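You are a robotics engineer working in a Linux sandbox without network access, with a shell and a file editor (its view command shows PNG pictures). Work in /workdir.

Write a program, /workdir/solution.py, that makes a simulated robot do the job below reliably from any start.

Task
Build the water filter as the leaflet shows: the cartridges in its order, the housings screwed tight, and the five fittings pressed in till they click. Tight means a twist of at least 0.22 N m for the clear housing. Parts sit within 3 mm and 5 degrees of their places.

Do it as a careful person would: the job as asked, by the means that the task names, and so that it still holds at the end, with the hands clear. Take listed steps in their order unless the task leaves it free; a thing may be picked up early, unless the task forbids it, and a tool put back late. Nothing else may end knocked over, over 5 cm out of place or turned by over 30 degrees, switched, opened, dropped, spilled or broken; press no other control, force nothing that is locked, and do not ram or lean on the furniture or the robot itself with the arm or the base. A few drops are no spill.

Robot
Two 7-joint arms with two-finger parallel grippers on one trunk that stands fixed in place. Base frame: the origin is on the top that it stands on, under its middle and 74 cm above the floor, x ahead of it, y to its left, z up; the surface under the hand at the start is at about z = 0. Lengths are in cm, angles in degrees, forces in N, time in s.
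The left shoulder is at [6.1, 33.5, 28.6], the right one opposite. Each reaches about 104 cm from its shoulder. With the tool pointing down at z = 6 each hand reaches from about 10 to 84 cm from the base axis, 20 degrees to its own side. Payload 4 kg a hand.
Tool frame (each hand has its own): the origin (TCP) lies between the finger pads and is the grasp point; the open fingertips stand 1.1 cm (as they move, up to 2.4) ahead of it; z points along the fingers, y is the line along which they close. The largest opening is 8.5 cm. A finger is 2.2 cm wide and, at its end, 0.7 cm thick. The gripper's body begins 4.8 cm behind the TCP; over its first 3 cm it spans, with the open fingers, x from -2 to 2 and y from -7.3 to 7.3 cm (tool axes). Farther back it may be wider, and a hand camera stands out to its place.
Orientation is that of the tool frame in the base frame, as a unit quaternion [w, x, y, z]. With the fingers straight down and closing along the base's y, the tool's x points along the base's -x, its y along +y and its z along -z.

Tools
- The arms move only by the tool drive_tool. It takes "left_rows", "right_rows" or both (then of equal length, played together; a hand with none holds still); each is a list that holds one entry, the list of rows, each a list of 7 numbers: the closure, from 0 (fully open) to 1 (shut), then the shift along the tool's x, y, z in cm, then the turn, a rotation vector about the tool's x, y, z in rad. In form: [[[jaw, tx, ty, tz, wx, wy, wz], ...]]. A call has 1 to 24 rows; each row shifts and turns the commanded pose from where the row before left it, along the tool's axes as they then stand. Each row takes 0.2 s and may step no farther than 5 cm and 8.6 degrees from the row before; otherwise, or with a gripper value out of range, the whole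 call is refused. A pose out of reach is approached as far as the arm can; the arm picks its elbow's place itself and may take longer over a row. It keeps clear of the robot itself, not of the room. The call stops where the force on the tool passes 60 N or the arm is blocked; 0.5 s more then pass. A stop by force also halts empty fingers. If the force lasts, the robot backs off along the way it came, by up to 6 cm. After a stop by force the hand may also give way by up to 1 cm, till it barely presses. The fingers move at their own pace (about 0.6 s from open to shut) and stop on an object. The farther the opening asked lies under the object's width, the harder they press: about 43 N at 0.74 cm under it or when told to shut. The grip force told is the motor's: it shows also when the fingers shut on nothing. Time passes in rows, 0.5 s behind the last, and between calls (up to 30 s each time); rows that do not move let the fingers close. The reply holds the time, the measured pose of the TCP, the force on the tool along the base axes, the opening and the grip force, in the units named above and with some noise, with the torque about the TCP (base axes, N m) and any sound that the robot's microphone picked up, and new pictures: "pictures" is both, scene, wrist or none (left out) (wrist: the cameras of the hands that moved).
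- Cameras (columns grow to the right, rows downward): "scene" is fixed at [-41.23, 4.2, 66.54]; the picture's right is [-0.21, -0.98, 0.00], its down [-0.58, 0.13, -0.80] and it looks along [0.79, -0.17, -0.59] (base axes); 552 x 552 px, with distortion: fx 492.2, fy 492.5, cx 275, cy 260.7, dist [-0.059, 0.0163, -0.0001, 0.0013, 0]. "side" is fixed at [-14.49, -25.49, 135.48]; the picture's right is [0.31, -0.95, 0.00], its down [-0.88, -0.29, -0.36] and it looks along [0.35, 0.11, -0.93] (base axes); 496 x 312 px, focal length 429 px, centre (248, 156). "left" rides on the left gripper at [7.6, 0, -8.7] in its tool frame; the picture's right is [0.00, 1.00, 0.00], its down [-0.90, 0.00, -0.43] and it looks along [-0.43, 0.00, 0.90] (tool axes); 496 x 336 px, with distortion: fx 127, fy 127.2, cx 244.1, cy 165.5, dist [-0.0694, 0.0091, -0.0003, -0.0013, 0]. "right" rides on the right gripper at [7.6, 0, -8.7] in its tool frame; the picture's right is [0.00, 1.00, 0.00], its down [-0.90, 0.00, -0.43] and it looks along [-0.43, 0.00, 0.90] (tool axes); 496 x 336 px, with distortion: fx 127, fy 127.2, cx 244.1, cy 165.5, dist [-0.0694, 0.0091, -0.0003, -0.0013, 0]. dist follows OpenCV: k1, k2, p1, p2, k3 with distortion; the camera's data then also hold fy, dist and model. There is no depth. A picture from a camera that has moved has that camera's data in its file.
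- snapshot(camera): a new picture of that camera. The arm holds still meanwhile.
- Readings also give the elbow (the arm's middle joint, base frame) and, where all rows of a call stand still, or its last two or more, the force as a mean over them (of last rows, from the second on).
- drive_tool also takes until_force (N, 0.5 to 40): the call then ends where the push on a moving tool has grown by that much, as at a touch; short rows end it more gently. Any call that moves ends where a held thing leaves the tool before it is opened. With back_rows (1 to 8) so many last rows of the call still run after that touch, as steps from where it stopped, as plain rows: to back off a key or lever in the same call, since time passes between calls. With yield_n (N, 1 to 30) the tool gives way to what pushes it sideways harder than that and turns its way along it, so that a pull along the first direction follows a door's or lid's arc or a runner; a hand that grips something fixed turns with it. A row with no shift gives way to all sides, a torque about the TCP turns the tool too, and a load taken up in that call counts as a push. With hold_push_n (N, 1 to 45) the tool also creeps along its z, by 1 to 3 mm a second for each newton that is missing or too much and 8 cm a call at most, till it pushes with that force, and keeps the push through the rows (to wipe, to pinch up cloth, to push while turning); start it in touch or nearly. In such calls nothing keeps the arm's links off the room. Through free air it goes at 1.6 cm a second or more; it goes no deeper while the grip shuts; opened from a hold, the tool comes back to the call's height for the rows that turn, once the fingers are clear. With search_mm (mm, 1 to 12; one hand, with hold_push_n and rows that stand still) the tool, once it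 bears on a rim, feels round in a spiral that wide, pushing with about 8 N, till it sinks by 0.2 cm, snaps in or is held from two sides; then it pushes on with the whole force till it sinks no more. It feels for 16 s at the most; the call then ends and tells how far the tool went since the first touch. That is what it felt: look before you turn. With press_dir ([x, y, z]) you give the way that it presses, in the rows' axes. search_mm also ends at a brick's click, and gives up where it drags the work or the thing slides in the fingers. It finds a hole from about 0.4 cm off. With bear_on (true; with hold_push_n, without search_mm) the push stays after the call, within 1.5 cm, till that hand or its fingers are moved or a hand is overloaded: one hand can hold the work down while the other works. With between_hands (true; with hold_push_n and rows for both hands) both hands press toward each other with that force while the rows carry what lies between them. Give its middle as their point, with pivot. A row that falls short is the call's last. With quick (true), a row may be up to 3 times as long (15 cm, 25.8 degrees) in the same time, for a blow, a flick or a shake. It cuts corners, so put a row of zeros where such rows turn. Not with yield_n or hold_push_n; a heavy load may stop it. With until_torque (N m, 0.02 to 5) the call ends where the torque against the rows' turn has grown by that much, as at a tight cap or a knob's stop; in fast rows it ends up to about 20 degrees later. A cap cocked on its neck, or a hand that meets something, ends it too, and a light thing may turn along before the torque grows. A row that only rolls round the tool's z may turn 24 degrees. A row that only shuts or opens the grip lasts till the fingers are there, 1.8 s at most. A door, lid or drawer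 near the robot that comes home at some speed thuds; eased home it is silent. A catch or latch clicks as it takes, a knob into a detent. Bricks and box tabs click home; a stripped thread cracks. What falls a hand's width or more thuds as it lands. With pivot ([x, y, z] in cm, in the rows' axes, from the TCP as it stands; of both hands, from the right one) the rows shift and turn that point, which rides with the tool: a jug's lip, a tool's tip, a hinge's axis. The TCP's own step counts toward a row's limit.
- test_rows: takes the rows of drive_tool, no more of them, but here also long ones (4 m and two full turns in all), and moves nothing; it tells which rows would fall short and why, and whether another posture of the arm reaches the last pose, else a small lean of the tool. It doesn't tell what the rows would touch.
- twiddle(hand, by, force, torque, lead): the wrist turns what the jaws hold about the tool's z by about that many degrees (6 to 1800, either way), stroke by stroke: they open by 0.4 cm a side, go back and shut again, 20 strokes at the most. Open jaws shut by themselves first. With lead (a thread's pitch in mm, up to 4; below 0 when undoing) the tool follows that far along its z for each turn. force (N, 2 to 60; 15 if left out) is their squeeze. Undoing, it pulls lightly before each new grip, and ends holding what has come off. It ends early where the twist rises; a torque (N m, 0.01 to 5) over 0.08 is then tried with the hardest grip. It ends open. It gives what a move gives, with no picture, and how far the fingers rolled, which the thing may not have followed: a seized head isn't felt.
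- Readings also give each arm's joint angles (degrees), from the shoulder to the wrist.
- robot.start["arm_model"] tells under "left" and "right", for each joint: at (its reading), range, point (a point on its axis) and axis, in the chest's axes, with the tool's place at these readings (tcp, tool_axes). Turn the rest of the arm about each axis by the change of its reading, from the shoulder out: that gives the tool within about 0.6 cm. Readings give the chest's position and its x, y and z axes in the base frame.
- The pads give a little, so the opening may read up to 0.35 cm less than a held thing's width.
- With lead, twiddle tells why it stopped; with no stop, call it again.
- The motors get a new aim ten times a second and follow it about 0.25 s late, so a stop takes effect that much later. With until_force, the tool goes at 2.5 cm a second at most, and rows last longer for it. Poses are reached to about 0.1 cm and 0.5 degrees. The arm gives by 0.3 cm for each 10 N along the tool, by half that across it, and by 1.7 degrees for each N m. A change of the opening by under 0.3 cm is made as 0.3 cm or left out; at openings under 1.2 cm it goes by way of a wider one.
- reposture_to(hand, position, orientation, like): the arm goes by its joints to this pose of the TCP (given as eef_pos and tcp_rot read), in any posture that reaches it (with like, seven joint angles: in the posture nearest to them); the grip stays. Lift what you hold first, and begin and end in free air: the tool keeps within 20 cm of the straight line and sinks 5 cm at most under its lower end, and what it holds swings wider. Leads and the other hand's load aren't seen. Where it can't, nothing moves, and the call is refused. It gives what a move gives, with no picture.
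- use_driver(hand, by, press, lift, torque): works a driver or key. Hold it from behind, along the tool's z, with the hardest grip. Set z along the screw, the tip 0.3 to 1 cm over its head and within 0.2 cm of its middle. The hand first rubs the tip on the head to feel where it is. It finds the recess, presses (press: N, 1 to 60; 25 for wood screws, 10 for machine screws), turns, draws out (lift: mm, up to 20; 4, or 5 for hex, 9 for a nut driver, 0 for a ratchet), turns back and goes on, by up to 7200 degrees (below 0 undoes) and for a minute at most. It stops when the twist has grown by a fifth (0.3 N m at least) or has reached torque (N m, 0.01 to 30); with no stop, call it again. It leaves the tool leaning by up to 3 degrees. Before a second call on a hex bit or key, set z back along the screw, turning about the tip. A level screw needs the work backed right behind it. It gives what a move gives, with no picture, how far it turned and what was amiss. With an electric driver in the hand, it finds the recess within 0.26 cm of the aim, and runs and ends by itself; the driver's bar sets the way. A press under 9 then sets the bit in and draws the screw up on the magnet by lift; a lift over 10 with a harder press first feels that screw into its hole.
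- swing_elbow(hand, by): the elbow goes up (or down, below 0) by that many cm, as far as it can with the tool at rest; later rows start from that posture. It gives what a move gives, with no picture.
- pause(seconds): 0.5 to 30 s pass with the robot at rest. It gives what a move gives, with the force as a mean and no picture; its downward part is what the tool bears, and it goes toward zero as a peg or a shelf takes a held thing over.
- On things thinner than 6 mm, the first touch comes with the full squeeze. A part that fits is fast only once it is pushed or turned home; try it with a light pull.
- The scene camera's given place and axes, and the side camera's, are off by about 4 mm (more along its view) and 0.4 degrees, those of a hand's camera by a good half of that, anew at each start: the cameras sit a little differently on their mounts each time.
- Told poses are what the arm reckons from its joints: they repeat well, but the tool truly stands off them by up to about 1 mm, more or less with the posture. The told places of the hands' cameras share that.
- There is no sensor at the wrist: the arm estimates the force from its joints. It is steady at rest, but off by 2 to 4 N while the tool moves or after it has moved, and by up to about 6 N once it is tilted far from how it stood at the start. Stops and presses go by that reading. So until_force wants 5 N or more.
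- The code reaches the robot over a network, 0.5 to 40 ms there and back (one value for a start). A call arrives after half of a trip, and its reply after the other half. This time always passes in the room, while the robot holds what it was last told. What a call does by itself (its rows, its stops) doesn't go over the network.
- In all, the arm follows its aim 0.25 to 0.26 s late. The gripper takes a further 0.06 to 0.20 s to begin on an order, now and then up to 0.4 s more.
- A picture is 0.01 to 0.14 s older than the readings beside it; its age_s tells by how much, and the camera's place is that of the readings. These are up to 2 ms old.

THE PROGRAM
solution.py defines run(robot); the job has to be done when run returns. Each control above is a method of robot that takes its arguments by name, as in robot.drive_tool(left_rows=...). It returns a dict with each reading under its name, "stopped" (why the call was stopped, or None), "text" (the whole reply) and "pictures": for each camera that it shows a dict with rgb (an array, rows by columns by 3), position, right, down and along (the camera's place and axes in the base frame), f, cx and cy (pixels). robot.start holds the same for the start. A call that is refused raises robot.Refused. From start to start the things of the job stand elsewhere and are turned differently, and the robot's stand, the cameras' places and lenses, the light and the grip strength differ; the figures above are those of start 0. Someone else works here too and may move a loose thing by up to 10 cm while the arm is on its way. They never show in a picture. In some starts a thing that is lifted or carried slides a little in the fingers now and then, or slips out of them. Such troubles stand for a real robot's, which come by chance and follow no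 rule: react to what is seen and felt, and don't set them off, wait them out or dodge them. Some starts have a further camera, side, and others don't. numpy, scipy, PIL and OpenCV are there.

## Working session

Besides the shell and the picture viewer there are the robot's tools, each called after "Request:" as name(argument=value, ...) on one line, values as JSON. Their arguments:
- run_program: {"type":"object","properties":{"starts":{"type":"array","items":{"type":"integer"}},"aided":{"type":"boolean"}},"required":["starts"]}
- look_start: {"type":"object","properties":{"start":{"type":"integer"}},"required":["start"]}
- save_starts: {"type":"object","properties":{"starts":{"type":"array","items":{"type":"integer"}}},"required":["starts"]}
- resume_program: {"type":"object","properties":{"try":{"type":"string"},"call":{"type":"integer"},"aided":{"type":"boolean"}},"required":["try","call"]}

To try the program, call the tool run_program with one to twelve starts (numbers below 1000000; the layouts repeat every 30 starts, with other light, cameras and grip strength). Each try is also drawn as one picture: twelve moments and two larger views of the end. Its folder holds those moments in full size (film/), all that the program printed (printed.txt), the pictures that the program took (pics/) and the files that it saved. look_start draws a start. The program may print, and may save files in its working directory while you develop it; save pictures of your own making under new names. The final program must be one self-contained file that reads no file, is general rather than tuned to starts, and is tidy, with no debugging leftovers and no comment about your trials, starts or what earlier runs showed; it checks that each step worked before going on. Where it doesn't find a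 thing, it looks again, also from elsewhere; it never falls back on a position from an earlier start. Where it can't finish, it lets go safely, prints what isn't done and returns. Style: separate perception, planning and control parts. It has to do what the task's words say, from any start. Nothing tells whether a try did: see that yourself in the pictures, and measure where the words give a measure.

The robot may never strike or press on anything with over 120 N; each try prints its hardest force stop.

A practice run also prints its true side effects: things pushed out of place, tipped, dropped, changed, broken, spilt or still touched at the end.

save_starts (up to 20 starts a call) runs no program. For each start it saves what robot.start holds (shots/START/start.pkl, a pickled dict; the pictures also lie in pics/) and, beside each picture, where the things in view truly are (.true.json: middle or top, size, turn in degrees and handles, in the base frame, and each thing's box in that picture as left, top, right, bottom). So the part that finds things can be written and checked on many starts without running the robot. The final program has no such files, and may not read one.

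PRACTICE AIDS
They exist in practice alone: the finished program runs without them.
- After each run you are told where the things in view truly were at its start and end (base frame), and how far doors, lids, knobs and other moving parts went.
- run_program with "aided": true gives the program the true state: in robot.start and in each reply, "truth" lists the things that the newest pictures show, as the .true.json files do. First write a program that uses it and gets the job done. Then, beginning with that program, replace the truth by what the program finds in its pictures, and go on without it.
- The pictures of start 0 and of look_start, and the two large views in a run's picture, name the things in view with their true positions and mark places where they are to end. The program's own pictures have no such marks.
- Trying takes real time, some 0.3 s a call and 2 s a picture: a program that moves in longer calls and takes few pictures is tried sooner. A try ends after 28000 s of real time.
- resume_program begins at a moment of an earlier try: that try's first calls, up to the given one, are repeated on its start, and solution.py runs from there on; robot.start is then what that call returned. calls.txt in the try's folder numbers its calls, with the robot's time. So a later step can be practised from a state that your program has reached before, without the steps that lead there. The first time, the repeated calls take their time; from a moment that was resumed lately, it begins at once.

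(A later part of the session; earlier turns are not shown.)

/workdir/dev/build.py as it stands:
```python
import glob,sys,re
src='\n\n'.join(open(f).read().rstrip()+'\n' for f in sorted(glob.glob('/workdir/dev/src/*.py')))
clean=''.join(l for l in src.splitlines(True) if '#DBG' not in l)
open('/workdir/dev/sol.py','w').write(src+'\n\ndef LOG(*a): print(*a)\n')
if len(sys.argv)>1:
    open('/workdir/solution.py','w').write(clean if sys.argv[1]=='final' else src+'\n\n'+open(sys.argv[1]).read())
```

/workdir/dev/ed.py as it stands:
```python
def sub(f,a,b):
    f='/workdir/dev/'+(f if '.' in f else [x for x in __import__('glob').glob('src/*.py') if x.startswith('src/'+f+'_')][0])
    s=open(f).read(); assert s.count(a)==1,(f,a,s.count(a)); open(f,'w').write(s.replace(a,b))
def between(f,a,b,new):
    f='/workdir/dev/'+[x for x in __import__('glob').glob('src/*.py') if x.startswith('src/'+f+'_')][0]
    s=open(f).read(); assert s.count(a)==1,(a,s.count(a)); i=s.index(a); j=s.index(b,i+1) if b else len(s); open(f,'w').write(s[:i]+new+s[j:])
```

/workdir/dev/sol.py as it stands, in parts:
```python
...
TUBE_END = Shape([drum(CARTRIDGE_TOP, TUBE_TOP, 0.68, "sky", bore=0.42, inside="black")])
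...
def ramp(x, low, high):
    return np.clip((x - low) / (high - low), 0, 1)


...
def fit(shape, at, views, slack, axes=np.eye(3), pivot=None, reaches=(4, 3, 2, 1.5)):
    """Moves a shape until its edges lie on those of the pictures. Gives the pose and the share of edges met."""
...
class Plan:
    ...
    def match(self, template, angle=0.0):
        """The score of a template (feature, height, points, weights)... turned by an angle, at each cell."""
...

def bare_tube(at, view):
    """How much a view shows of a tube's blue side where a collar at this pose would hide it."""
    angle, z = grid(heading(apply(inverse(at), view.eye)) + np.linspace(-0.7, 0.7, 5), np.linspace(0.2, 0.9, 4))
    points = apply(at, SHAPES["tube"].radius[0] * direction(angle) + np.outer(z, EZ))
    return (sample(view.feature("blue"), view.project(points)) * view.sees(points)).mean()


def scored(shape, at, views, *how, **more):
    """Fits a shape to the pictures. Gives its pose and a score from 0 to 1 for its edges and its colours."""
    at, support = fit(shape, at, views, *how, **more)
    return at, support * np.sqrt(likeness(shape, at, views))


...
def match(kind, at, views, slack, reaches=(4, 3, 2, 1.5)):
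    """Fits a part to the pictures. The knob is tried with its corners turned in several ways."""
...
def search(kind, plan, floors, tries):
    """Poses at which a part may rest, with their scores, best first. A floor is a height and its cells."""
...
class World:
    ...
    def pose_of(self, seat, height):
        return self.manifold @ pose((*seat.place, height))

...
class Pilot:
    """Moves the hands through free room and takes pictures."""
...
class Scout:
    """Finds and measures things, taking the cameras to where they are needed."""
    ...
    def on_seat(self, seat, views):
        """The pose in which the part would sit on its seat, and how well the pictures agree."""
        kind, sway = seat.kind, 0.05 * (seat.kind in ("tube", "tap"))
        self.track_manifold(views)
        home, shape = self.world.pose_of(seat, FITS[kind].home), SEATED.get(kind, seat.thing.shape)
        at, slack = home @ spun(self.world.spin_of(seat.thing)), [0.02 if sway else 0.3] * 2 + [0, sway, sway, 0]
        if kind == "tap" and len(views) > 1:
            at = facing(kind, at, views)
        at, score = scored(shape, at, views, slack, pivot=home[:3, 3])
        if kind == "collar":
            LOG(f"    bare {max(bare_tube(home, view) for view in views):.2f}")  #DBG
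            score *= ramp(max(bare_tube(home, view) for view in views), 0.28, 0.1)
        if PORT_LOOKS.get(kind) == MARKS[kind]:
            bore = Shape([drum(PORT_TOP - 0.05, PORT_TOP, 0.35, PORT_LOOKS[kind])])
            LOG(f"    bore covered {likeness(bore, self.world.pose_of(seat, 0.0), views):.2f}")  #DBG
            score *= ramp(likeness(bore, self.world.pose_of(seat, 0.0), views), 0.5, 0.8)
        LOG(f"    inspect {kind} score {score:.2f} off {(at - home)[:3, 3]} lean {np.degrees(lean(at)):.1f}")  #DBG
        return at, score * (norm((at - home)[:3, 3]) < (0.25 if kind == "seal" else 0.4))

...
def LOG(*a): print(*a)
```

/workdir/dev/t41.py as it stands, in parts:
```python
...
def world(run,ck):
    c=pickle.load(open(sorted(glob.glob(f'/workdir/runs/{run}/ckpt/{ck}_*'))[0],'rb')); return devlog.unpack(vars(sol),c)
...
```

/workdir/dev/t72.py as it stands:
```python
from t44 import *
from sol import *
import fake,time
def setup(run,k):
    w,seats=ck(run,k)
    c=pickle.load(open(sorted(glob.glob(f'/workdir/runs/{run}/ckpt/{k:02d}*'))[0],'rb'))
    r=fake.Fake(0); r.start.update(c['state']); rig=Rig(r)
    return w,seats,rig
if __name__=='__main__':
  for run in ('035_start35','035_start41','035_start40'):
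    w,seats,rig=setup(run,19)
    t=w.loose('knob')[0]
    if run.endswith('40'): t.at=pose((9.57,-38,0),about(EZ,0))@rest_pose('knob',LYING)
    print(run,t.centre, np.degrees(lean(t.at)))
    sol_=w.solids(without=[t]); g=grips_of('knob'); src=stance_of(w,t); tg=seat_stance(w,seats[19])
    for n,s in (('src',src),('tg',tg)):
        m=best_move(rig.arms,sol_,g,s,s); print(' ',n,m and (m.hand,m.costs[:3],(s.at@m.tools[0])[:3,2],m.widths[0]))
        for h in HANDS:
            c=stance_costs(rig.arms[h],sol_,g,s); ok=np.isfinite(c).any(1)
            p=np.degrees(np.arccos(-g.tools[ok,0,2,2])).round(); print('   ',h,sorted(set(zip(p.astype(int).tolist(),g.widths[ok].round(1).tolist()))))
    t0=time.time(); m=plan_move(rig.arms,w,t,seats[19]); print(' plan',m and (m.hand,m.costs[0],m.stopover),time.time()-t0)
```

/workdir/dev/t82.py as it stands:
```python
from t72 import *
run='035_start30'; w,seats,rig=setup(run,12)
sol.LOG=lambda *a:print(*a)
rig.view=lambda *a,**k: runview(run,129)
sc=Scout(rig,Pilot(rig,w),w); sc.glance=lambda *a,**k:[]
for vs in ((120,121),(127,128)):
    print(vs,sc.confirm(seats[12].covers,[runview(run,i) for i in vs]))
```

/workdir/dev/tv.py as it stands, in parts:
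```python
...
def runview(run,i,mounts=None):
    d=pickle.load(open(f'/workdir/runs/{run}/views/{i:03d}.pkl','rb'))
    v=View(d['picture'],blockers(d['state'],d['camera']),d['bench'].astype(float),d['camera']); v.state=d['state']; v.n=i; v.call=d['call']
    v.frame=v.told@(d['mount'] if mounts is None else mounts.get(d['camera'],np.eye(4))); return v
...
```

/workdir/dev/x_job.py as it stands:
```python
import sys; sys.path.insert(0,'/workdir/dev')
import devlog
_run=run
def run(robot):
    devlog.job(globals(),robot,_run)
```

```bash
cd /workdir/dev; PYTHONPATH=. python3 - <<'E'
from ed import *
between('d','def bare_tube','def scored(shape','')
sub('i','''            LOG(f"    bare {max(bare_tube(home, view) for view in views):.2f}")  #DBG
            score *= ramp(max(bare_tube(home, view) for view in views), 0.28, 0.1)
''','''            bare_tube = fit(TUBE_END, self.world.pose_of(seat, 0.0), views, [0.4, 0.4, 0, 0, 0, 0])[1]
            LOG(f"    collar {score:.2f} bare {bare_tube:.2f}")  #DBG
            score *= ramp(score / (bare_tube + 0.01), 0.3, 0.5)
''')
E
python3 build.py; cat > t83.py <<'E'
from t72 import *
import re
for s in range(30,42):
    run=f'035_start{s}'; L=open(f'/workdir/runs/{run}/log.txt').read().splitlines()
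    seat=None; vs=[]; res=[]
    for i,l in enumerate(L):
        m=re.match(r'SEAT (\d+)',l)
        if m:
            if seat in (9,10,11) and vs:
                w,seats,rig=setup(run,seat+1); rig.view=lambda *a,**k: runview(run,vs[0]); sc=Scout(rig,Pilot(rig,w),w)
                res.append([round(float(sc.on_seat(seats[seat],[runview(run,k) for k in vs[:n+1]])[1]),2) for n in range(len(vs))])
            seat=int(m[1])
        m=re.search(r'view (\d+) (left|right)',l)
        if m: vs.append(int(m[1]))
        if l.startswith('    down'): vs=[]
    print(s,res)
E
sed -i 's/^from t72 import \*/from t72 import *\nsol.LOG=lambda *a:None/' t83.py; python3 t83.py; python3 t82.py | tail -3
```

```text
30 [[0.04, 0.26], [0.34], [0.52]]
31 [[0.06, 0.34], [0.47], [0.41]]
32 [[0.0, 0.29], [0.47], [0.48]]
33 [[0.0, 0.36], [0.53], [0.52]]
34 [[0.11, 0.3], [0.61], [0.43]]
35 [[0.0, 0.26], [0.49], [0.55]]
36 [[0.06, 0.32], [0.46], [0.48]]
37 [[0.36], [0.47], [0.36]]
38 [[0.0, 0.35], [0.43], [0.44]]
39 [[0.26], [0.6], [0.45]]
40 [[0.09, 0.33], [0.59], [0.61]]
41 [[0.03, 0.32], [0.5], [0.44]]
    inspect collar score 0.09 off [ 0.11 -0.04 -0.  ] lean 0.0
    confirm 0.09 against 0.26 apart 2.30 at [-1.07 -0.46 -1.43] lean 25
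(127, 128) (np.False_, np.False_)
```

```bash
cd /workdir/dev; python3 build.py x_job.py; cp -r src src_b4; cat opts.json; python3 -c "import ast;ast.parse(open('/workdir/solution.py').read())"; awk 'length>120 && !/#DBG/{print FILENAME": "FNR}' src/*.py
```

```text
{"rounds":8,"goon":1,"loud":0}
```

Request:
run_program(starts=[42,48,50,51,52,53,54,55,56,57,58,59])

```text
start 42: the program ran to its end; ended at 1616 s after 971 calls; force stops 0; side effects: none; picture: runs/036_start42/film.png
truly, at the start (base frame, cm): red seal middle [41.2, 38.3, 1.9], turned -98.0 degrees; core tube middle [15.9, 35.1, 5.6], turned -83.0 degrees; white cartridge middle [34.7, 49.4, 3.6], turned -91.0 degrees; grey collar middle [10.1, 8.0, 0.6], turned -74.0 degrees; red seal middle [40.0, 29.3, 1.9], turned -98.0 degrees; core tube middle [21.0, 35.7, 5.6], turned -83.0 degrees; black cartridge middle [54.9, 45.4, 3.6], turned 107.0 degrees; grey collar middle [36.1, 2.8, 0.6], turned 1.0 degrees; red seal middle [38.7, 20.4, 1.9], turned -98.0 degrees; core tube middle [26.2, 36.4, 5.6], turned -83.0 degrees; orange cartridge middle [14.2, 26.1, 3.6], turned 56.0 degrees; grey collar middle [41.5, -28.8, 0.6], turned -174.0 degrees; clear housing middle [6.8, -15.1, 2.9], turned 67.0 degrees; clear housing middle [35.8, -21.5, 5.5], turned -89.0 degrees; clear housing middle [26.1, -32.1, 2.9], turned 111.0 degrees; pressure gauge middle [54.7, -13.6, 1.8], turned -37.0 degrees
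truly, at the end (base frame, cm): red seal middle [28.4, 11.9, 3.0], turned 172.0 degrees; core tube middle [28.5, 3.2, 7.2], turned -74.0 degrees; white cartridge middle [28.4, 20.8, 6.4], turned -144.0 degrees; grey collar middle [28.4, 20.8, 10.6], turned -79.0 degrees; red seal middle [28.4, 3.1, 3.0], turned -180.0 degrees; core tube middle [28.5, 11.9, 7.2], turned -39.0 degrees; black cartridge middle [28.4, 12.0, 6.4], turned 162.0 degrees; grey collar middle [28.4, 11.9, 10.6], turned 0.0 degrees; red seal middle [28.5, 20.8, 3.0], turned -103.0 degrees; core tube middle [28.5, 20.7, 7.2], turned -146.0 degrees; orange cartridge middle [28.5, 3.2, 6.4], turned 97.0 degrees; grey collar middle [28.5, 3.2, 10.6], turned -150.0 degrees; clear housing middle [28.4, 3.1, 8.8], turned -171.0 degrees; clear housing middle [28.5, 20.7, 8.8], turned 7.0 degrees; clear housing middle [28.5, 11.9, 8.8], turned -26.0 degrees; pressure gauge middle [30.4, 27.7, 4.8], turned -90.0 degrees
[971] The filter is built.

start 48: the program ran to its end; ended at 1929 s after 1174 calls; force stops 0; side effects: none; picture: runs/036_start48/film.png
truly, at the start (base frame, cm): red seal middle [44.5, 51.6, 1.9], turned -96.0 degrees; core tube middle [23.3, 45.8, 5.6], turned -94.0 degrees; white cartridge middle [4.1, 44.7, 3.6], turned 123.0 degrees; grey collar middle [12.8, 11.6, 0.6], turned -75.0 degrees; red seal middle [43.6, 42.7, 1.9], turned -96.0 degrees; core tube middle [28.5, 45.5, 5.6], turned -94.0 degrees; black cartridge middle [21.3, 57.2, 3.6], turned 71.0 degrees; grey collar middle [8.6, 20.5, 0.6], turned -39.0 degrees; red seal middle [42.8, 33.7, 1.9], turned -96.0 degrees; core tube middle [33.7, 45.2, 5.6], turned -94.0 degrees; orange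 cartridge middle [29.3, 56.6, 3.6], turned 9.0 degrees; grey collar middle [34.7, -27.3, 0.6], turned -104.0 degrees; clear housing middle [14.9, -22.5, 2.9], turned -66.0 degrees; clear housing middle [35.4, -3.2, 2.9], turned -17.0 degrees; clear housing middle [14.0, -9.3, 2.9], turned -6.0 degrees; pressure gauge middle [36.6, 20.2, 1.8], turned -104.0 degrees
truly, at the end (base frame, cm): red seal middle [28.1, 13.5, 3.1], turned -120.0 degrees; core tube middle [28.1, 13.5, 7.2], turned 166.0 degrees; white cartridge middle [27.7, 31.1, 6.4], turned 81.0 degrees; grey collar middle [27.7, 31.1, 10.6], turned 40.0 degrees; red seal middle [28.0, 22.4, 3.0], turned 113.0 degrees; core tube middle [28.0, 22.3, 7.2], turned -147.0 degrees; black cartridge middle [28.0, 22.3, 6.4], turned 43.0 degrees; grey collar middle [28.0, 22.3, 10.6], turned -9.0 degrees; red seal middle [27.8, 31.1, 3.0], turned 93.0 degrees; core tube middle [27.8, 31.1, 7.2], turned -78.0 degrees; orange cartridge middle [28.0, 13.5, 6.4], turned -46.0 degrees; grey collar middle [28.1, 13.6, 10.6], turned -86.0 degrees; clear housing middle [28.1, 13.5, 8.8], turned 137.0 degrees; clear housing middle [28.0, 22.3, 8.8], turned 91.0 degrees; clear housing middle [27.8, 31.1, 8.8], turned 66.0 degrees; pressure gauge middle [29.6, 38.1, 4.8], turned -89.0 degrees
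[1174] The filter is built.

start 50: the program ran to its end; ended at 1873 s after 1125 calls; force stops 0; side effects: none; picture: runs/036_start50/film.png
truly, at the start (base frame, cm): red seal middle [41.2, 36.9, 1.9], turned -89.0 degrees; core tube middle [23.0, 38.1, 5.6], turned -102.0 degrees; white cartridge middle [36.0, 48.1, 3.6], turned -21.0 degrees; grey collar middle [10.3, 7.4, 0.6], turned 8.0 degrees; red seal middle [41.4, 27.9, 1.9], turned -89.0 degrees; core tube middle [28.1, 37.0, 5.6], turned -102.0 degrees; black cartridge middle [18.1, 47.5, 3.6], turned 139.0 degrees; grey collar middle [13.0, 17.4, 0.6], turned -156.0 degrees; red seal middle [41.6, 18.9, 1.9], turned -89.0 degrees; core tube middle [33.2, 35.9, 5.6], turned -102.0 degrees; orange cartridge middle [57.7, 37.6, 3.6], turned -157.0 degrees; grey collar middle [52.3, -14.4, 0.6], turned 9.0 degrees; clear housing middle [51.0, -23.6, 2.9], turned -83.0 degrees; clear housing middle [25.9, -11.2, 2.9], turned 179.0 degrees; clear housing middle [30.2, -25.5, 2.9], turned 161.0 degrees; pressure gauge middle [37.8, 10.6, 1.8], turned -150.0 degrees
truly, at the end (base frame, cm): red seal middle [27.8, 12.0, 3.1], turned -114.0 degrees; core tube middle [27.9, 3.2, 7.2], turned -87.0 degrees; white cartridge middle [27.8, 20.7, 6.4], turned -110.0 degrees; grey collar middle [27.8, 12.1, 10.6], turned 26.0 degrees; red seal middle [27.8, 3.3, 3.0], turned -94.0 degrees; core tube middle [27.9, 12.0, 7.2], turned -177.0 degrees; black cartridge middle [27.9, 12.1, 6.4], turned 135.0 degrees; grey collar middle [27.8, 3.2, 10.6], turned -173.0 degrees; red seal middle [27.7, 20.9, 3.0], turned -71.0 degrees; core tube middle [27.8, 20.8, 7.2], turned -131.0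 degrees; orange cartridge middle [27.8, 3.1, 6.4], turned -90.0 degrees; grey collar middle [27.7, 20.8, 10.6], turned 76.0 degrees; clear housing middle [27.7, 20.8, 8.8], turned -42.0 degrees; clear housing middle [27.9, 3.2, 8.8], turned 42.0 degrees; clear housing middle [27.8, 12.0, 8.8], turned 44.0 degrees; pressure gauge middle [29.6, 27.9, 4.8], turned -90.0 degrees
[1123] The filter is built.

start 51: the program ran to its end; ended at 1660 s after 960 calls; force stops 0; side effects: filter dome0 is still touched; picture: runs/036_start51/film.png
truly, at the start (base frame, cm): red seal middle [44.2, 29.2, 1.9], turned -94.0 degrees; core tube middle [25.2, 31.5, 5.6], turned -100.0 degrees; white cartridge middle [18.0, 29.0, 3.6], turned -79.0 degrees; grey collar middle [32.1, -41.6, 0.6], turned 158.0 degrees; red seal middle [43.6, 20.2, 1.9], turned -94.0 degrees; core tube middle [30.3, 30.6, 5.6], turned -100.0 degrees; black cartridge middle [33.3, 43.8, 3.6], turned 153.0 degrees; grey collar middle [42.0, -30.9, 0.6], turned 150.0 degrees; red seal middle [43.0, 11.3, 1.9], turned -94.0 degrees; core tube middle [35.5, 29.7, 5.6], turned -100.0 degrees; orange cartridge middle [40.3, 38.5, 3.6], turned -94.0 degrees; grey collar middle [16.3, -14.3, 0.6], turned 86.0 degrees; clear housing middle [17.8, -26.9, 2.9], turned -165.0 degrees; clear housing middle [58.6, -23.2, 2.9], turned -98.0 degrees; clear housing middle [40.4, -46.1, 2.9], turned 88.0 degrees; pressure gauge middle [12.4, 6.3, 1.8], turned 146.0 degrees
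truly, at the end (base frame, cm): red seal middle [29.8, 3.8, 3.1], turned -123.0 degrees; core tube middle [29.8, 3.8, 7.2], turned -58.0 degrees; white cartridge middle [29.6, 12.6, 6.4], turned -59.0 degrees; grey collar middle [30.1, -4.9, 10.6], turned -127.0 degrees; red seal middle [30.1, -5.1, 3.1], turned -102.0 degrees; core tube middle [30.1, -5.0, 7.2], turned -69.0 degrees; black cartridge middle [29.9, 3.8, 6.4], turned 53.0 degrees; grey collar middle [29.5, 12.6, 10.6], turned -93.0 degrees; red seal middle [29.6, 12.6, 3.0], turned 40.0 degrees; core tube middle [29.6, 12.6, 7.2], turned -177.0 degrees; orange cartridge middle [30.1, -5.0, 6.4], turned -146.0 degrees; grey collar middle [29.8, 3.9, 10.6], turned 119.0 degrees; clear housing middle [22.7, 0.9, 10.4], turned 177.0 degrees; clear housing middle [29.8, 3.8, 9.5], turned 128.0 degrees; clear housing middle [29.6, 12.6, 8.8], turned -90.0 degrees; pressure gauge middle [9.6, 6.6, 1.8], turned 78.0 degrees
ing(seat)
    ~~~~~~~~~~^^^^^^
  File "solution.py", line 2483, in bring
    self.insert(max(HANDS, key=lambda hand: self.pilot.held[hand] is not None), seat)
    ~~~~~~~~~~~^^^^^^^^^^^^^^^^^^^^^^^^^^^^^^^^^^^^^^^^^^^^^^^^^^^^^^^^^^^^^^^^^^^^^^
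  File "solution.py", line 2654, in insert
    self.inspect(seat.covers, views)
    ~~~~~~~~~~~~^^^^^^^^^^^^^^^^^^^^
  File "solution.py", line 2759, in inspect
    seated, seen = self.scout.confirm(seat, list(views))
                   ~~~~~~~~~~~~~~~~~~^^^^^^^^^^^^^^^^^^^
  File "solution.py", line 2376, in confirm
    target = apply(home, thing.shape.middle)
                         ^^^^^^^^^^^
AttributeError: 'int' object has no attribute 'shape'

start 52: the program ran to its end; ended at 1698 s after 992 calls; force stops 0; side effects: none; picture: runs/036_start52/film.png
truly, at the start (base frame, cm): red seal middle [41.6, 28.3, 1.9], turned -93.0 degrees; core tube middle [20.8, 25.5, 5.6], turned -84.0 degrees; white cartridge middle [13.8, 18.6, 3.6], turned 108.0 degrees; grey collar middle [26.4, -44.0, 0.6], turned 68.0 degrees; red seal middle [41.2, 19.3, 1.9], turned -93.0 degrees; core tube middle [25.9, 26.1, 5.6], turned -84.0 degrees; black cartridge middle [34.7, 36.4, 3.6], turned 63.0 degrees; grey collar middle [31.6, -27.1, 0.6], turned -13.0 degrees; red seal middle [40.8, 10.3, 1.9], turned -93.0 degrees; core tube middle [31.1, 26.6, 5.6], turned -84.0 degrees; orange cartridge middle [21.6, 41.6, 3.6], turned -173.0 degrees; grey collar middle [17.1, -18.9, 0.6], turned -52.0 degrees; clear housing middle [20.7, -28.4, 2.9], turned -10.0 degrees; clear housing middle [12.5, -4.8, 2.9], turned 63.0 degrees; clear housing middle [41.0, -44.6, 2.9], turned -152.0 degrees; pressure gauge middle [49.2, -10.6, 1.8], turned 54.0 degrees
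truly, at the end (base frame, cm): red seal middle [28.1, -6.3, 3.1], turned -160.0 degrees; core tube middle [28.1, -6.2, 7.2], turned -41.0 degrees; white cartridge middle [28.2, 11.4, 6.4], turned 89.0 degrees; grey collar middle [28.0, -6.2, 10.6], turned 113.0 degrees; red seal middle [28.2, 11.4, 3.1], turned -89.0 degrees; core tube middle [28.1, 11.3, 7.2], turned -149.0 degrees; black cartridge middle [28.2, 2.6, 6.4], turned 9.0 degrees; grey collar middle [28.2, 11.4, 10.6], turned 40.0 degrees; red seal middle [28.2, 2.6, 3.0], turned -110.0 degrees; core tube middle [28.2, 2.6, 7.2], turned -53.0 degrees; orange cartridge middle [28.0, -6.2, 6.4], turned 160.0 degrees; grey collar middle [28.2, 2.6, 10.6], turned -33.0 degrees; clear housing middle [28.1, 11.4, 8.8], turned 171.0 degrees; clear housing middle [28.1, -6.2, 8.8], turned -132.0 degrees; clear housing middle [28.1, 2.6, 8.8], turned 102.0 degrees; pressure gauge middle [30.0, 18.4, 4.8], turned -90.0 degrees
[992] The filter is built.

start 53: the program ran to its end; ended at 1819 s after 1072 calls; force stops 0; side effects: none; picture: runs/036_start53/film.png
truly, at the start (base frame, cm): red seal middle [46.0, 24.4, 1.9], turned -95.0 degrees; core tube middle [23.9, 25.5, 5.6], turned -79.0 degrees; white cartridge middle [48.7, 34.3, 3.6], turned 61.0 degrees; grey collar middle [12.6, -24.3, 0.6], turned 50.0 degrees; red seal middle [45.2, 15.4, 1.9], turned -95.0 degrees; core tube middle [29.0, 26.5, 5.6], turned -79.0 degrees; black cartridge middle [34.1, 46.2, 3.6], turned -169.0 degrees; grey collar middle [12.3, -6.5, 0.6], turned 49.0 degrees; red seal middle [44.5, 6.5, 1.9], turned -95.0 degrees; core tube middle [34.1, 27.5, 5.6], turned -79.0 degrees; orange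 cartridge middle [16.1, 13.2, 3.6], turned 154.0 degrees; grey collar middle [36.7, -0.6, 0.6], turned 108.0 degrees; clear housing middle [29.4, -27.9, 2.9], turned 175.0 degrees; clear housing middle [44.3, -37.8, 2.9], turned -151.0 degrees; clear housing middle [21.3, -44.3, 2.9], turned -115.0 degrees; pressure gauge middle [49.0, -14.9, 1.8], turned -92.0 degrees
truly, at the end (base frame, cm): red seal middle [28.3, 2.1, 3.0], turned -39.0 degrees; core tube middle [28.2, 2.0, 7.2], turned -85.0 degrees; white cartridge middle [28.3, 10.7, 6.4], turned 78.0 degrees; grey collar middle [28.2, 2.0, 10.6], turned 28.0 degrees; red seal middle [28.4, 10.8, 3.0], turned -55.0 degrees; core tube middle [28.1, -6.7, 7.2], turned -110.0 degrees; black cartridge middle [28.3, 2.0, 6.4], turned -175.0 degrees; grey collar middle [28.1, -6.8, 10.6], turned -106.0 degrees; red seal middle [28.1, -6.8, 3.0], turned -158.0 degrees; core tube middle [28.3, 10.8, 7.2], turned -85.0 degrees; orange cartridge middle [28.1, -6.7, 6.4], turned 171.0 degrees; grey collar middle [28.3, 10.7, 10.6], turned 151.0 degrees; clear housing middle [28.1, -6.8, 8.8], turned 98.0 degrees; clear housing middle [28.3, 10.8, 8.8], turned 123.0 degrees; clear housing middle [28.2, 2.0, 8.8], turned 176.0 degrees; pressure gauge middle [30.3, 17.8, 4.8], turned -91.0 degrees
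[1072] The filter is built.

start 54: the program ran to its end; ended at 1958 s after 1163 calls; force stops 1, the hardest at 60 N; side effects: none; picture: runs/036_start54/film.png
truly, at the start (base frame, cm): red seal middle [35.1, 27.8, 1.9], turned -88.0 degrees; core tube middle [15.8, 23.5, 5.6], turned -94.0 degrees; white cartridge middle [46.4, 26.4, 3.6], turned 117.0 degrees; grey collar middle [11.5, -19.6, 0.6], turned 153.0 degrees; red seal middle [35.3, 18.8, 1.9], turned -88.0 degrees; core tube middle [20.9, 23.1, 5.6], turned -94.0 degrees; black cartridge middle [28.3, 43.2, 3.6], turned -132.0 degrees; grey collar middle [23.4, -42.6, 0.6], turned 40.0 degrees; red seal middle [35.6, 9.8, 1.9], turned -88.0 degrees; core tube middle [26.1, 22.7, 5.6], turned -94.0 degrees; orange cartridge middle [2.7, 16.8, 3.6], turned -127.0 degrees; grey collar middle [11.9, -3.0, 0.6], turned 84.0 degrees; clear housing middle [19.9, -33.2, 5.5], turned -107.0 degrees; clear housing middle [10.4, -45.8, 2.9], turned -153.0 degrees; clear housing middle [46.2, -43.2, 2.9], turned -26.0 degrees; pressure gauge middle [1.9, -23.6, 1.8], turned 176.0 degrees
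truly, at the end (base frame, cm): red seal middle [23.3, -3.0, 3.0], turned 4.0 degrees; core tube middle [23.2, -3.0, 7.2], turned -109.0 degrees; white cartridge middle [23.2, 5.8, 6.4], turned 97.0 degrees; grey collar middle [23.2, 5.8, 10.6], turned -106.0 degrees; red seal middle [23.2, 5.7, 3.0], turned -100.0 degrees; core tube middle [23.1, -11.9, 7.2], turned -18.0 degrees; black cartridge middle [23.2, -3.1, 6.4], turned 149.0 degrees; grey collar middle [23.2, -3.1, 10.6], turned 71.0 degrees; red seal middle [23.2, -11.8, 3.0], turned -83.0 degrees; core tube middle [23.3, 5.8, 7.2], turned -66.0 degrees; orange cartridge middle [23.1, -11.8, 6.4], turned -104.0 degrees; grey collar middle [23.1, -11.8, 10.6], turned 109.0 degrees; clear housing middle [23.3, 5.8, 8.8], turned 136.0 degrees; clear housing middle [23.1, -11.8, 8.8], turned -44.0 degrees; clear housing middle [23.2, -3.0, 8.8], turned -79.0 degrees; pressure gauge middle [25.2, 12.7, 4.8], turned -91.0 degrees
[1163] The filter is built.

start 55: the program ran to its end; ended at 1410 s after 864 calls; force stops 0; side effects: none; picture: runs/036_start55/film.png
truly, at the start (base frame, cm): red seal middle [44.9, 36.6, 1.9], turned -96.0 degrees; core tube middle [24.6, 38.8, 5.6], turned -99.0 degrees; white cartridge middle [25.6, 48.3, 3.6], turned -90.0 degrees; grey collar middle [32.6, -35.6, 0.6], turned -179.0 degrees; red seal middle [44.0, 27.6, 1.9], turned -96.0 degrees; core tube middle [29.8, 38.0, 5.6], turned -99.0 degrees; black cartridge middle [15.4, 33.7, 3.6], turned 26.0 degrees; grey collar middle [16.3, -9.5, 0.6], turned -3.0 degrees; red seal middle [43.0, 18.7, 1.9], turned -96.0 degrees; core tube middle [34.9, 37.2, 5.6], turned -99.0 degrees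; orange cartridge middle [38.2, 50.4, 3.6], turned 158.0 degrees; grey collar middle [1.7, -10.7, 0.6], turned -34.0 degrees; clear housing middle [19.9, -27.9, 2.9], turned -88.0 degrees; clear housing middle [35.3, -13.0, 5.5], turned -94.0 degrees; clear housing middle [49.8, -22.5, 2.9], turned 167.0 degrees; pressure gauge middle [39.1, 8.8, 1.8], turned 14.0 degrees
truly, at the end (base frame, cm): red seal middle [28.3, 12.0, 3.0], turned -157.0 degrees; core tube middle [26.8, 3.3, 7.2], turned 160.0 degrees; white cartridge middle [25.6, 48.3, 3.6], turned -90.0 degrees; grey collar middle [26.7, 3.4, 10.6], turned -170.0 degrees; red seal middle [23.0, 9.1, 3.1], turned -125.0 degrees; core tube middle [28.2, 12.0, 7.2], turned -155.0 degrees; black cartridge middle [28.2, 11.9, 6.4], turned 58.0 degrees; grey collar middle [28.2, 12.0, 10.6], turned -19.0 degrees; red seal middle [29.7, 20.7, 3.1], turned -50.0 degrees; core tube middle [29.7, 20.6, 7.2], turned -176.0 degrees; orange cartridge middle [26.7, 3.4, 6.4], turned 131.0 degrees; grey collar middle [1.7, -10.7, 0.6], turned -34.0 degrees; clear housing middle [19.9, -27.9, 2.9], turned -88.0 degrees; clear housing middle [28.3, 12.0, 8.8], turned -58.0 degrees; clear housing middle [26.8, 3.3, 8.8], turned -160.0 degrees; pressure gauge middle [32.8, 27.3, 4.8], turned -99.0 degrees

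start 56: the program ran to its end; ended at 2314 s after 1377 calls; force stops 0; side effects: none; picture: runs/036_start56/film.png
truly, at the start (base frame, cm): red seal middle [43.3, 36.7, 1.9], turned -94.0 degrees; core tube middle [23.1, 38.9, 5.6], turned -68.0 degrees; white cartridge middle [17.8, 59.5, 3.6], turned -126.0 degrees; grey collar middle [17.5, -35.1, 0.6], turned -115.0 degrees; red seal middle [42.6, 27.8, 1.9], turned -94.0 degrees; core tube middle [27.9, 40.8, 5.6], turned -68.0 degrees; black cartridge middle [43.6, 46.3, 3.6], turned -154.0 degrees; grey collar middle [40.6, -22.3, 0.6], turned -20.0 degrees; red seal middle [41.9, 18.8, 1.9], turned -94.0 degrees; core tube middle [32.8, 42.8, 5.6], turned -68.0 degrees; orange cartridge middle [2.9, 24.1, 3.6], turned -145.0 degrees; grey collar middle [23.1, -14.3, 0.6], turned 16.0 degrees; clear housing middle [12.8, 9.1, 2.9], turned 13.0 degrees; clear housing middle [31.3, -12.7, 2.9], turned 92.0 degrees; clear housing middle [11.5, -18.0, 2.9], turned 9.0 degrees; pressure gauge middle [49.5, -2.6, 1.8], turned 148.0 degrees
truly, at the end (base frame, cm): red seal middle [28.4, 12.0, 3.0], turned -127.0 degrees; core tube middle [28.4, 12.0, 7.2], turned 45.0 degrees; white cartridge middle [28.5, 20.9, 6.4], turned 30.0 degrees; grey collar middle [28.3, 3.3, 10.6], turned -168.0 degrees; red seal middle [28.4, 3.3, 3.0], turned -57.0 degrees; core tube middle [28.3, 3.3, 7.2], turned -19.0 degrees; black cartridge middle [28.4, 12.1, 6.4], turned 176.0 degrees; grey collar middle [28.4, 12.0, 10.6], turned -26.0 degrees; red seal middle [28.4, 20.9, 3.1], turned -87.0 degrees; core tube middle [28.5, 20.9, 7.2], turned -119.0 degrees; orange cartridge middle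 [28.3, 3.3, 6.4], turned 81.0 degrees; clear housing middle [28.3, 3.3, 8.8], turned -9.0 degrees; clear housing middle [28.4, 12.1, 8.8], turned -8.0 degrees; clear housing middle [28.4, 20.9, 8.8], turned -106.0 degrees; pressure gauge middle [30.4, 27.8, 4.8], turned -90.0 degrees; blue hose connector middle [25.0, 27.9, 5.4], turned 16.0 degrees
[1374] The filter is built.

start 57: the program ran to its end; ended at 759 s after 564 calls; force stops 0; side effects: none; picture: runs/036_start57/film.png
truly, at the start (base frame, cm): red seal middle [13.5, 25.8, 1.9], turned -38.0 degrees; core tube middle [-11.8, 6.5, 5.6], turned -48.0 degrees; white cartridge middle [-5.7, 27.0, 3.6], turned -44.0 degrees; grey collar middle [33.5, -22.2, 0.6], turned 41.0 degrees; red seal middle [20.5, 20.2, 1.9], turned -38.0 degrees; core tube middle [-7.9, 10.0, 5.6], turned -48.0 degrees; black cartridge middle [-10.3, 20.7, 3.6], turned 72.0 degrees; grey collar middle [31.2, -36.1, 0.6], turned 154.0 degrees; red seal middle [27.6, 14.6, 1.9], turned -38.0 degrees; core tube middle [-4.0, 13.5, 5.6], turned -48.0 degrees; orange cartridge middle [1.9, 24.0, 3.6], turned -78.0 degrees; grey collar middle [19.2, -29.9, 0.6], turned 101.0 degrees; clear housing middle [41.1, -25.9, 2.9], turned -151.0 degrees; clear housing middle [64.0, -25.2, 2.9], turned -121.0 degrees; clear housing middle [39.8, -47.6, 2.9], turned -141.0 degrees; pressure gauge middle [13.8, 37.6, 1.8], turned 147.0 degrees
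truly, at the end (base frame, cm): red seal middle [14.0, 25.5, 1.9], turned -38.0 degrees; core tube middle [-11.8, 6.5, 5.6], turned -48.0 degrees; white cartridge middle [-5.7, 27.0, 3.6], turned -44.0 degrees; grey collar middle [33.5, -22.2, 0.6], turned 41.0 degrees; red seal middle [21.3, -19.3, 0.3], turned -169.0 degrees; core tube middle [-7.9, 10.0, 5.6], turned -48.0 degrees; black cartridge middle [-10.3, 20.7, 3.6], turned 72.0 degrees; grey collar middle [31.2, -36.1, 0.6], turned 154.0 degrees; red seal middle [28.1, 14.3, 1.9], turned -38.0 degrees; core tube middle [-4.0, 13.5, 5.6], turned -48.0 degrees; orange cartridge middle [1.9, 24.0, 3.6], turned -78.0 degrees; grey collar middle [19.2, -29.9, 0.6], turned 101.0 degrees; clear housing middle [41.1, -25.9, 2.9], turned -151.0 degrees; clear housing middle [64.0, -25.2, 2.9], turned -121.0 degrees; clear housing middle [39.8, -47.6, 2.9], turned -141.0 degrees; pressure gauge middle [13.8, 37.6, 1.8], turned 147.0 degrees

start 58: the program ran to its end; ended at 1955 s after 1148 calls; force stops 0; side effects: none; picture: runs/036_start58/film.png
truly, at the start (base frame, cm): red seal middle [39.9, 24.6, 1.9], turned -76.0 degrees; core tube middle [21.6, 28.4, 5.6], turned -78.0 degrees; white cartridge middle [41.2, 34.9, 3.6], turned -176.0 degrees; grey collar middle [6.5, -8.6, 0.6], turned 82.0 degrees; red seal middle [42.0, 15.8, 1.9], turned -76.0 degrees; core tube middle [26.6, 29.5, 5.6], turned -78.0 degrees; black cartridge middle [12.2, 2.2, 3.6], turned 104.0 degrees; grey collar middle [56.8, -29.8, 0.6], turned 162.0 degrees; red seal middle [44.1, 7.1, 1.9], turned -76.0 degrees; core tube middle [31.7, 30.6, 5.6], turned -78.0 degrees; orange cartridge middle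 [13.0, 21.2, 3.6], turned -161.0 degrees; grey collar middle [11.8, -21.6, 0.6], turned 139.0 degrees; clear housing middle [34.8, -24.7, 2.9], turned -40.0 degrees; clear housing middle [36.0, -32.6, 2.9], turned 162.0 degrees; clear housing middle [39.3, -45.2, 2.9], turned -15.0 degrees; pressure gauge middle [48.5, -12.9, 1.8], turned 5.0 degrees
truly, at the end (base frame, cm): red seal middle [28.3, -6.6, 3.0], turned -10.0 degrees; core tube middle [28.3, 2.2, 7.2], turned -93.0 degrees; white cartridge middle [28.4, 11.0, 6.4], turned 154.0 degrees; grey collar middle [28.3, -6.7, 10.6], turned 74.0 degrees; red seal middle [28.3, 11.0, 3.0], turned -23.0 degrees; black cartridge middle [28.3, 2.2, 6.4], turned -179.0 degrees; grey collar middle [28.4, 10.9, 10.6], turned -144.0 degrees; red seal middle [28.3, 2.1, 3.0], turned -110.0 degrees; orange cartridge middle [28.3, -6.7, 6.4], turned -121.0 degrees; grey collar middle [28.4, 2.1, 10.6], turned -166.0 degrees; clear housing middle [28.4, 2.2, 8.8], turned -43.0 degrees; clear housing middle [28.3, -6.6, 8.8], turned 30.0 degrees; clear housing middle [28.4, 11.0, 8.8], turned -19.0 degrees; pressure gauge middle [30.3, 18.0, 4.8], turned -90.0 degrees; blue hose connector middle [24.9, 18.0, 5.4], turned 46.0 degrees; red drain plug middle [22.9, -2.2, 4.4], turned -133.0 degrees
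[1148] The filter is built.

start 59: the program ran to its end; ended at 1954 s after 1080 calls; force stops 0; side effects: none; picture: runs/036_start59/film.png
truly, at the start (base frame, cm): red seal middle [37.9, 32.2, 1.9], turned -85.0 degrees; core tube middle [15.2, 28.6, 5.6], turned -93.0 degrees; white cartridge middle [23.5, 38.6, 3.6], turned -124.0 degrees; grey collar middle [56.0, -25.2, 0.6], turned -37.0 degrees; red seal middle [38.7, 23.3, 1.9], turned -85.0 degrees; core tube middle [20.4, 28.3, 5.6], turned -93.0 degrees; black cartridge middle [5.9, 15.9, 3.6], turned 152.0 degrees; grey collar middle [8.8, 6.1, 0.6], turned 153.0 degrees; red seal middle [39.5, 14.3, 1.9], turned -85.0 degrees; core tube middle [25.6, 28.0, 5.6], turned -93.0 degrees; orange cartridge middle [48.1, 36.5, 3.6], turned 131.0 degrees; grey collar middle [46.0, -36.6, 0.6], turned -45.0 degrees; clear housing middle [32.6, -46.2, 2.9], turned 157.0 degrees; clear housing middle [4.8, -16.9, 2.9], turned 66.0 degrees; clear housing middle [21.5, -33.1, 2.9], turned 60.0 degrees; pressure gauge middle [13.7, -17.2, 1.8], turned 148.0 degrees
truly, at the end (base frame, cm): red seal middle [28.2, 2.1, 3.0], turned -117.0 degrees; white cartridge middle [28.5, 10.8, 6.4], turned -121.0 degrees; grey collar middle [28.3, 2.0, 10.6], turned -44.0 degrees; red seal middle [28.0, -6.8, 3.1], turned -37.0 degrees; core tube middle [28.3, 2.0, 7.2], turned -4.0 degrees; black cartridge middle [28.3, 2.0, 6.4], turned -167.0 degrees; grey collar middle [28.1, -6.8, 10.6], turned 134.0 degrees; red seal middle [28.4, 10.8, 3.0], turned -67.0 degrees; core tube middle [28.5, 10.8, 7.2], turned -167.0 degrees; orange cartridge middle [28.0, -6.8, 6.4], turned 76.0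 degrees; grey collar middle [28.5, 10.8, 10.6], turned -27.0 degrees; clear housing middle [28.1, -6.8, 8.8], turned 101.0 degrees; clear housing middle [28.2, 2.0, 8.8], turned -33.0 degrees; clear housing middle [28.4, 10.8, 8.8], turned 180.0 degrees; pressure gauge middle [30.5, 17.8, 4.8], turned -92.0 degrees; blue hose connector middle [25.1, 17.9, 5.4], turned -167.0 degrees
```

```bash
cd /workdir/runs; for s in 42 48 50 51 52 53 54 55 56 57 58 59; do echo "== $s $(grep -h '^FINAL [a-z]' 036_start$s/log.txt | cut -c7- | tr '\n' ';')"; awk '/^ *#[0-9]/{n=$1} /PRINT/{print n, substr($0,7,110)}' 036_start$s/log.txt | uniq -f1 -c | head -24 | sed 's/^ *//' | tr '\n' '|'; echo; done
```

```text
== 42 knob 0.6;gauge 0.6;tap 2.7 score 0.34;
1 #697 the plug: the part slipped out|1 #971 The filter is built.|
== 48 knob 3.5;gauge -0.4;tap -0.7 score 0.24;
1 #492 the collar of socket 2: the part is no longer where it was|1 #848 the plug: the hand has no room there|1 #1174 The filter is built.|
== 50 knob -2.2;gauge -0.5;tap -4.5 score 0.26;
1 #233 the seal of socket 2: it doesn't go home|1 #457 the orange cartridge of socket 3: the part is no longer where it was|1 #1123 The filter is built.|
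== 51 
1 #61 the seal of socket 1: the left arm was stopped on its way: stopped in row 4 (left hand): the held thing left t|1 #624 the housing of socket 2: the part slipped out|1 #762 the housing of socket 2: the collar isn't on its seat|8 #793 the collar of socket 2: the part is no longer where it was|1 #946 GAVE UP the collar of socket 2|
== 52 knob 0.2;gauge -0.3;tap -1.5 score 0.31;
1 #459 the collar of socket 3: the part is no longer where it was|1 #992 The filter is built.|
== 53 knob 1.7;gauge -0.5;tap -2.6 score 0.28;
1 #434 the collar of socket 2: the part slipped as it was lifted|1 #907 the connector: the part slipped as it was lifted|1 #1072 The filter is built.|
== 54 knob -1.5;gauge -0.5;tap -0.4 score 0.33;
1 #519 the housing of socket 1: the left hand finds no way|1 #555 the housing of socket 1: the part is no longer where it was|1 #767 the housing of socket 3: it has left the fingers|1 #1163 The filter is built.|
== 55 knob 1.0;gauge 0.4;tap 1.2 score 0.31;
1 #171 the seal of socket 3: the left arm was stopped on its way: stopped in row 9 (left hand): the held thing left t|7 #180 the seal of socket 3: no grip is free|1 #204 GAVE UP the seal of socket 3|2 #294 the white cartridge of socket 1: the part is no longer where it was|3 #309 the white cartridge of socket 1: no grip is free|2 #336 the white cartridge of socket 1: the part is no longer where it was|1 #361 the white cartridge of socket 1: no grip is free|1 #361 GAVE UP the white cartridge of socket 1|1 #754 the tap: the part's place stays unsure|1 #864 Not done: the seal of socket 3, the white cartridge of socket 1, the collar of socket 1, the housing of socket|
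== 56 knob -0.3;gauge -0.1;tap -1.8 score 0.32;
1 #228 the tube of socket 1: the part is no longer where it was|2 #299 the tube of socket 3: the part is no longer where it was|1 #433 the orange cartridge of socket 3: the part slipped as it was lifted|1 #516 the orange cartridge of socket 3: it doesn't go down onto its seat|1 #1085 the connector: the right hand finds no way|1 #1177 the tap: the part slipped as it was lifted|1 #1222 the tap: the grip missed|1 #1268 the tap: the tap isn't on its seat|1 #1374 The filter is built.|
== 57 
1 #69 the seal of socket 1: the right arm was stopped on its way: stopped in row 4 (right hand): the held thing left|1 #96 the seal of socket 1: it doesn't go down onto its seat|1 #97 the seal stays in the hand: there is no place to put it down|1 #101 the seal of socket 1: the hand has no room there|1 #102 the seal stays in the hand: there is no place to put it down|1 #106 the seal of socket 1: the hand has no room there|1 #107 the seal stays in the hand: there is no place to put it down|1 #111 the seal of socket 1: the hand has no room there|1 #112 the seal stays in the hand: there is no place to put it down|1 #116 the seal of socket 1: the hand has no room there|1 #117 the seal stays in the hand: there is no place to put it down|1 #121 the seal of socket 1: the hand has no room there|1 #122 the seal stays in the hand: there is no place to put it down|1 #126 the seal of socket 1: the hand has no room there|1 #126 GAVE UP the seal of socket 1|2 #127 the seal stays in the hand: there is no place to put it down|1 #133 the seal of socket 2: the hand has no room there|1 #134 the seal stays in the hand: there is no place to put it down|1 #138 the seal of socket 2: the hand has no room there|1 #139 the seal stays in the hand: there is no place to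 put it down|1 #143 the seal of socket 2: the hand has no room there|1 #144 the seal stays in the hand: there is no place to put it down|1 #148 the seal of socket 2: the hand has no room there|1 #149 the seal stays in the hand: there is no place to put it down|
== 58 knob 1.5;gauge -0.3;tap -4.1 score 0.33;
1 #353 the orange cartridge of socket 3: the part is no longer where it was|1 #742 the plug: the fingers met something|1 #772 the plug: the right hand finds no way|1 #949 the tap: its seat can't be made out|1 #1148 The filter is built.|
== 59 knob -0.3;gauge -0.4;
1 #562 the housing of socket 2: the part slipped as it was lifted|1 #641 the housing of socket 3: the part slipped as it was lifted|1 #724 the plug: the right hand finds no way|1 #922 the tap: the tap isn't on its seat|7 #933 the tap: the fingers met something|1 #1016 GAVE UP the tap|1 #1080 Not done: the tap.|
```

```bash
cd /workdir/dev; ./lg 036_start57 60 102 m | cut -c1-170
```

```text
#60 view 21 right
locate seal score 0.65 newest 0.59 lean 0 at [20.47 20.32 1.85] moved [-0.15 0.01 0. ]
#61 r n2 t135 p[22.8,18.93,8.53] F[-1.1,0.0,-0.2] w2.2
#62 view 22 right
leaning 0.80 lean 1
locate seal score 0.71 newest 0.71 lean 0 at [20.48 20.28 1.85] moved [0.01 -0.03 0. ]
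take seal right cost 7.3 pitch 0 width 0.65 open 2.2 via None
#63 r n1 t136 p[22.74,18.97,8.21] F[-0.6,0.8,2.2] w2.2
#64 r n6 {uf8.0} t138 p[22.71,18.95,5.26] F[1.1,0.6,2.3] w2.2
#65 r n5 {uf8.0} t139 p[22.78,18.95,4.13] F[-0.3,0.2,2.3] w2.2
#66 r n5 {uf5} t141 p[22.78,18.98,4.01] F[-0.5,-0.3,3.5] w2.2 !r5 touch; the commanded pose now lies on the row's line,as far along as the tool got
#67 r n1 t142 p[22.78,18.99,4.03] F[-1.0,0.5,2.7] w0.64
grasp width 0.64 of 0.65 error [0.03 -0.01 0.06] force [-1. 0.5 2.7] grip 46.3
#68 r n4 t144 p[22.8,18.94,8.5] F[0.9,1.7,-0.5] w0.64
#69 r n6 t145 p[20.12,8.2,9.78] F[0.8,1.9,0.8] w0.0 !r4 the held thing left the tool
PRINT the seal of socket 1: the right arm was stopped on its way: !r4 the held thing left the tool
#70 r n2 t146 p[20.09,8.19,14.81] F[-0.7,0.5,-0.3] w0.0
#71 r n2 t148 p[17.5,5.84,16.7] F[2.1,1.1,1.6] w0.0
#72 view 23 right
#73 r n5 t151 p[30.25,3.41,10.64] F[-1.2,1.6,0.2] w0.0
#74 view 24 right
manifold support 0.80 moved [-0. -0.] 0.06
#75 r n5 t154 p[27.36,15.49,7.59] F[0.2,0.2,1.1] w2.2
#76 view 25 right
locate seal score 0.24 newest 0.24 lean 0 at [19.91 17.39 1.85] moved [0.24 0.98 0. ]
#77 r n3 t157 p[21.81,19.12,8.45] F[1.2,0.1,2.1] w2.2
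#78 view 26 right
leaning 0.59 lean 21 TAKEN
locate seal score 0.59 newest 0.51 lean 21 at [19.61 16.51 1.38] moved [-0.29 -0.88 -0.46]
#79 r n17 t161 p[16.83,14.13,7.46] F[0.9,2.0,0.9] w2.2
#80 view 27 right
leaning 0.53 lean 22
locate seal score 0.54 newest 0.48 lean 22 at [19.64 16.42 1.3 ] moved [0.03 -0.09 -0.08]
take seal right cost 7.8 pitch 0 width 0.65 open 2.2 via None
#81 r n1 t163 p[16.79,14.18,7.16] F[0.7,0.6,0.2] w2.2
#82 r n6 {uf8.0} t165 p[16.9,15.15,4.39] F[0.2,2.1,2.4] w2.2
#83 r n5 {uf8.0} t166 p[16.93,15.75,3.31] F[0.2,0.5,0.3] w2.2
#84 r n5 {uf5} t168 p[16.92,15.83,2.9] F[-0.5,1.0,1.7] w2.2
#85 r n1 t169 p[16.92,15.83,2.9] F[-0.4,1.0,1.7] w0.64
grasp width 0.64 of 0.65 error [-0.04 0.03 0.45] force [-0.4 1. 1.7] grip 46.5
#86 r n4 t171 p[16.94,15.74,7.36] F[-0.2,1.5,0.0] w0.64
#87 r n3 t173 p[12.3,11.06,11.84] F[0.6,1.2,-0.7] w0.64
#88 view 28 right
remedy raise_elbow right
#89 swing r n0 {'by': 4.623510398240356} t175 p[12.32,11.04,11.79] F[0.7,0.5,0.7] w0.64
#90 r n12 t178 p[18.42,13.49,7.51] F[-1.7,0.0,0.8] w0.64
#91 view 29 right
in hand 0.11 free 0.78 change [0.02 -0. -0.57] pitch -1.6 width 0.64
manifold support 0.73 moved [0.04 0.05] -0.24
#92 r n5 t180 p[12.78,9.11,8.35] F[0.1,1.4,1.3] w0.64
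#93 view 30 right
in hand 0.62 free 0.62 change [0. 0. 0.] pitch -0.0 width 0.64
manifold support 0.75 moved [0.07 -0.03] 0.25
manifold support 0.70 moved [-0.06 0.03] -0.18
mouth support 0.75 off axis [-0.01 0.02] singles [0.03 0.02]0.85 [-0.04 -0.04]0.88 [0.02 -0.1 ]0.62
#94 r n1 t181 p[12.64,9.2,7.62] F[0.3,1.6,1.6] w0.64
#95 r n1 {uf7.0} t182 p[12.67,9.24,7.2] F[-0.9,-0.7,1.3] w0.64
#96 r n1 {uf7.0} t183 p[12.69,9.1,6.96] F[-0.2,1.1,1.2] w0.64
lined up [0.01 -0.08 5.49] lean 0.3
entered False [0.01 -0.08 5.49] force [-0.2 1.1 1.2]
down [0.02 -0.06 5.49] force [-0.2 1.1 1.2] tips 4.47
PRINT the seal of socket 1: it doesn't go down onto its seat
#97 r n1 t183 p[12.71,9.14,11.6] F[-0.4,1.0,-0.7] w0.64
PRINT the seal stays in the hand: there is no place to put it down
#98 r n2 t186 p[16.83,6.49,11.73] F[-1.8,2.7,0.7] w0.64
#99 view 31 right
#100 r n5 t188 p[20.9,10.32,7.3] F[-1.1,0.1,1.2] w0.64
#101 view 32 right
in hand 0.07 free 0.71 change [0.02 -0. -0.61] pitch -0.4 width 0.64
manifold support 0.67 moved [0.03 0.01] 0.13
PRINT the seal of socket 1: the hand has no room there
#102 r n1 t189 p[20.9,10.29,11.82] F[-0.1,0.9,0.8] w0.64
PRINT the seal stays in the hand: there is no place to put it down
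```

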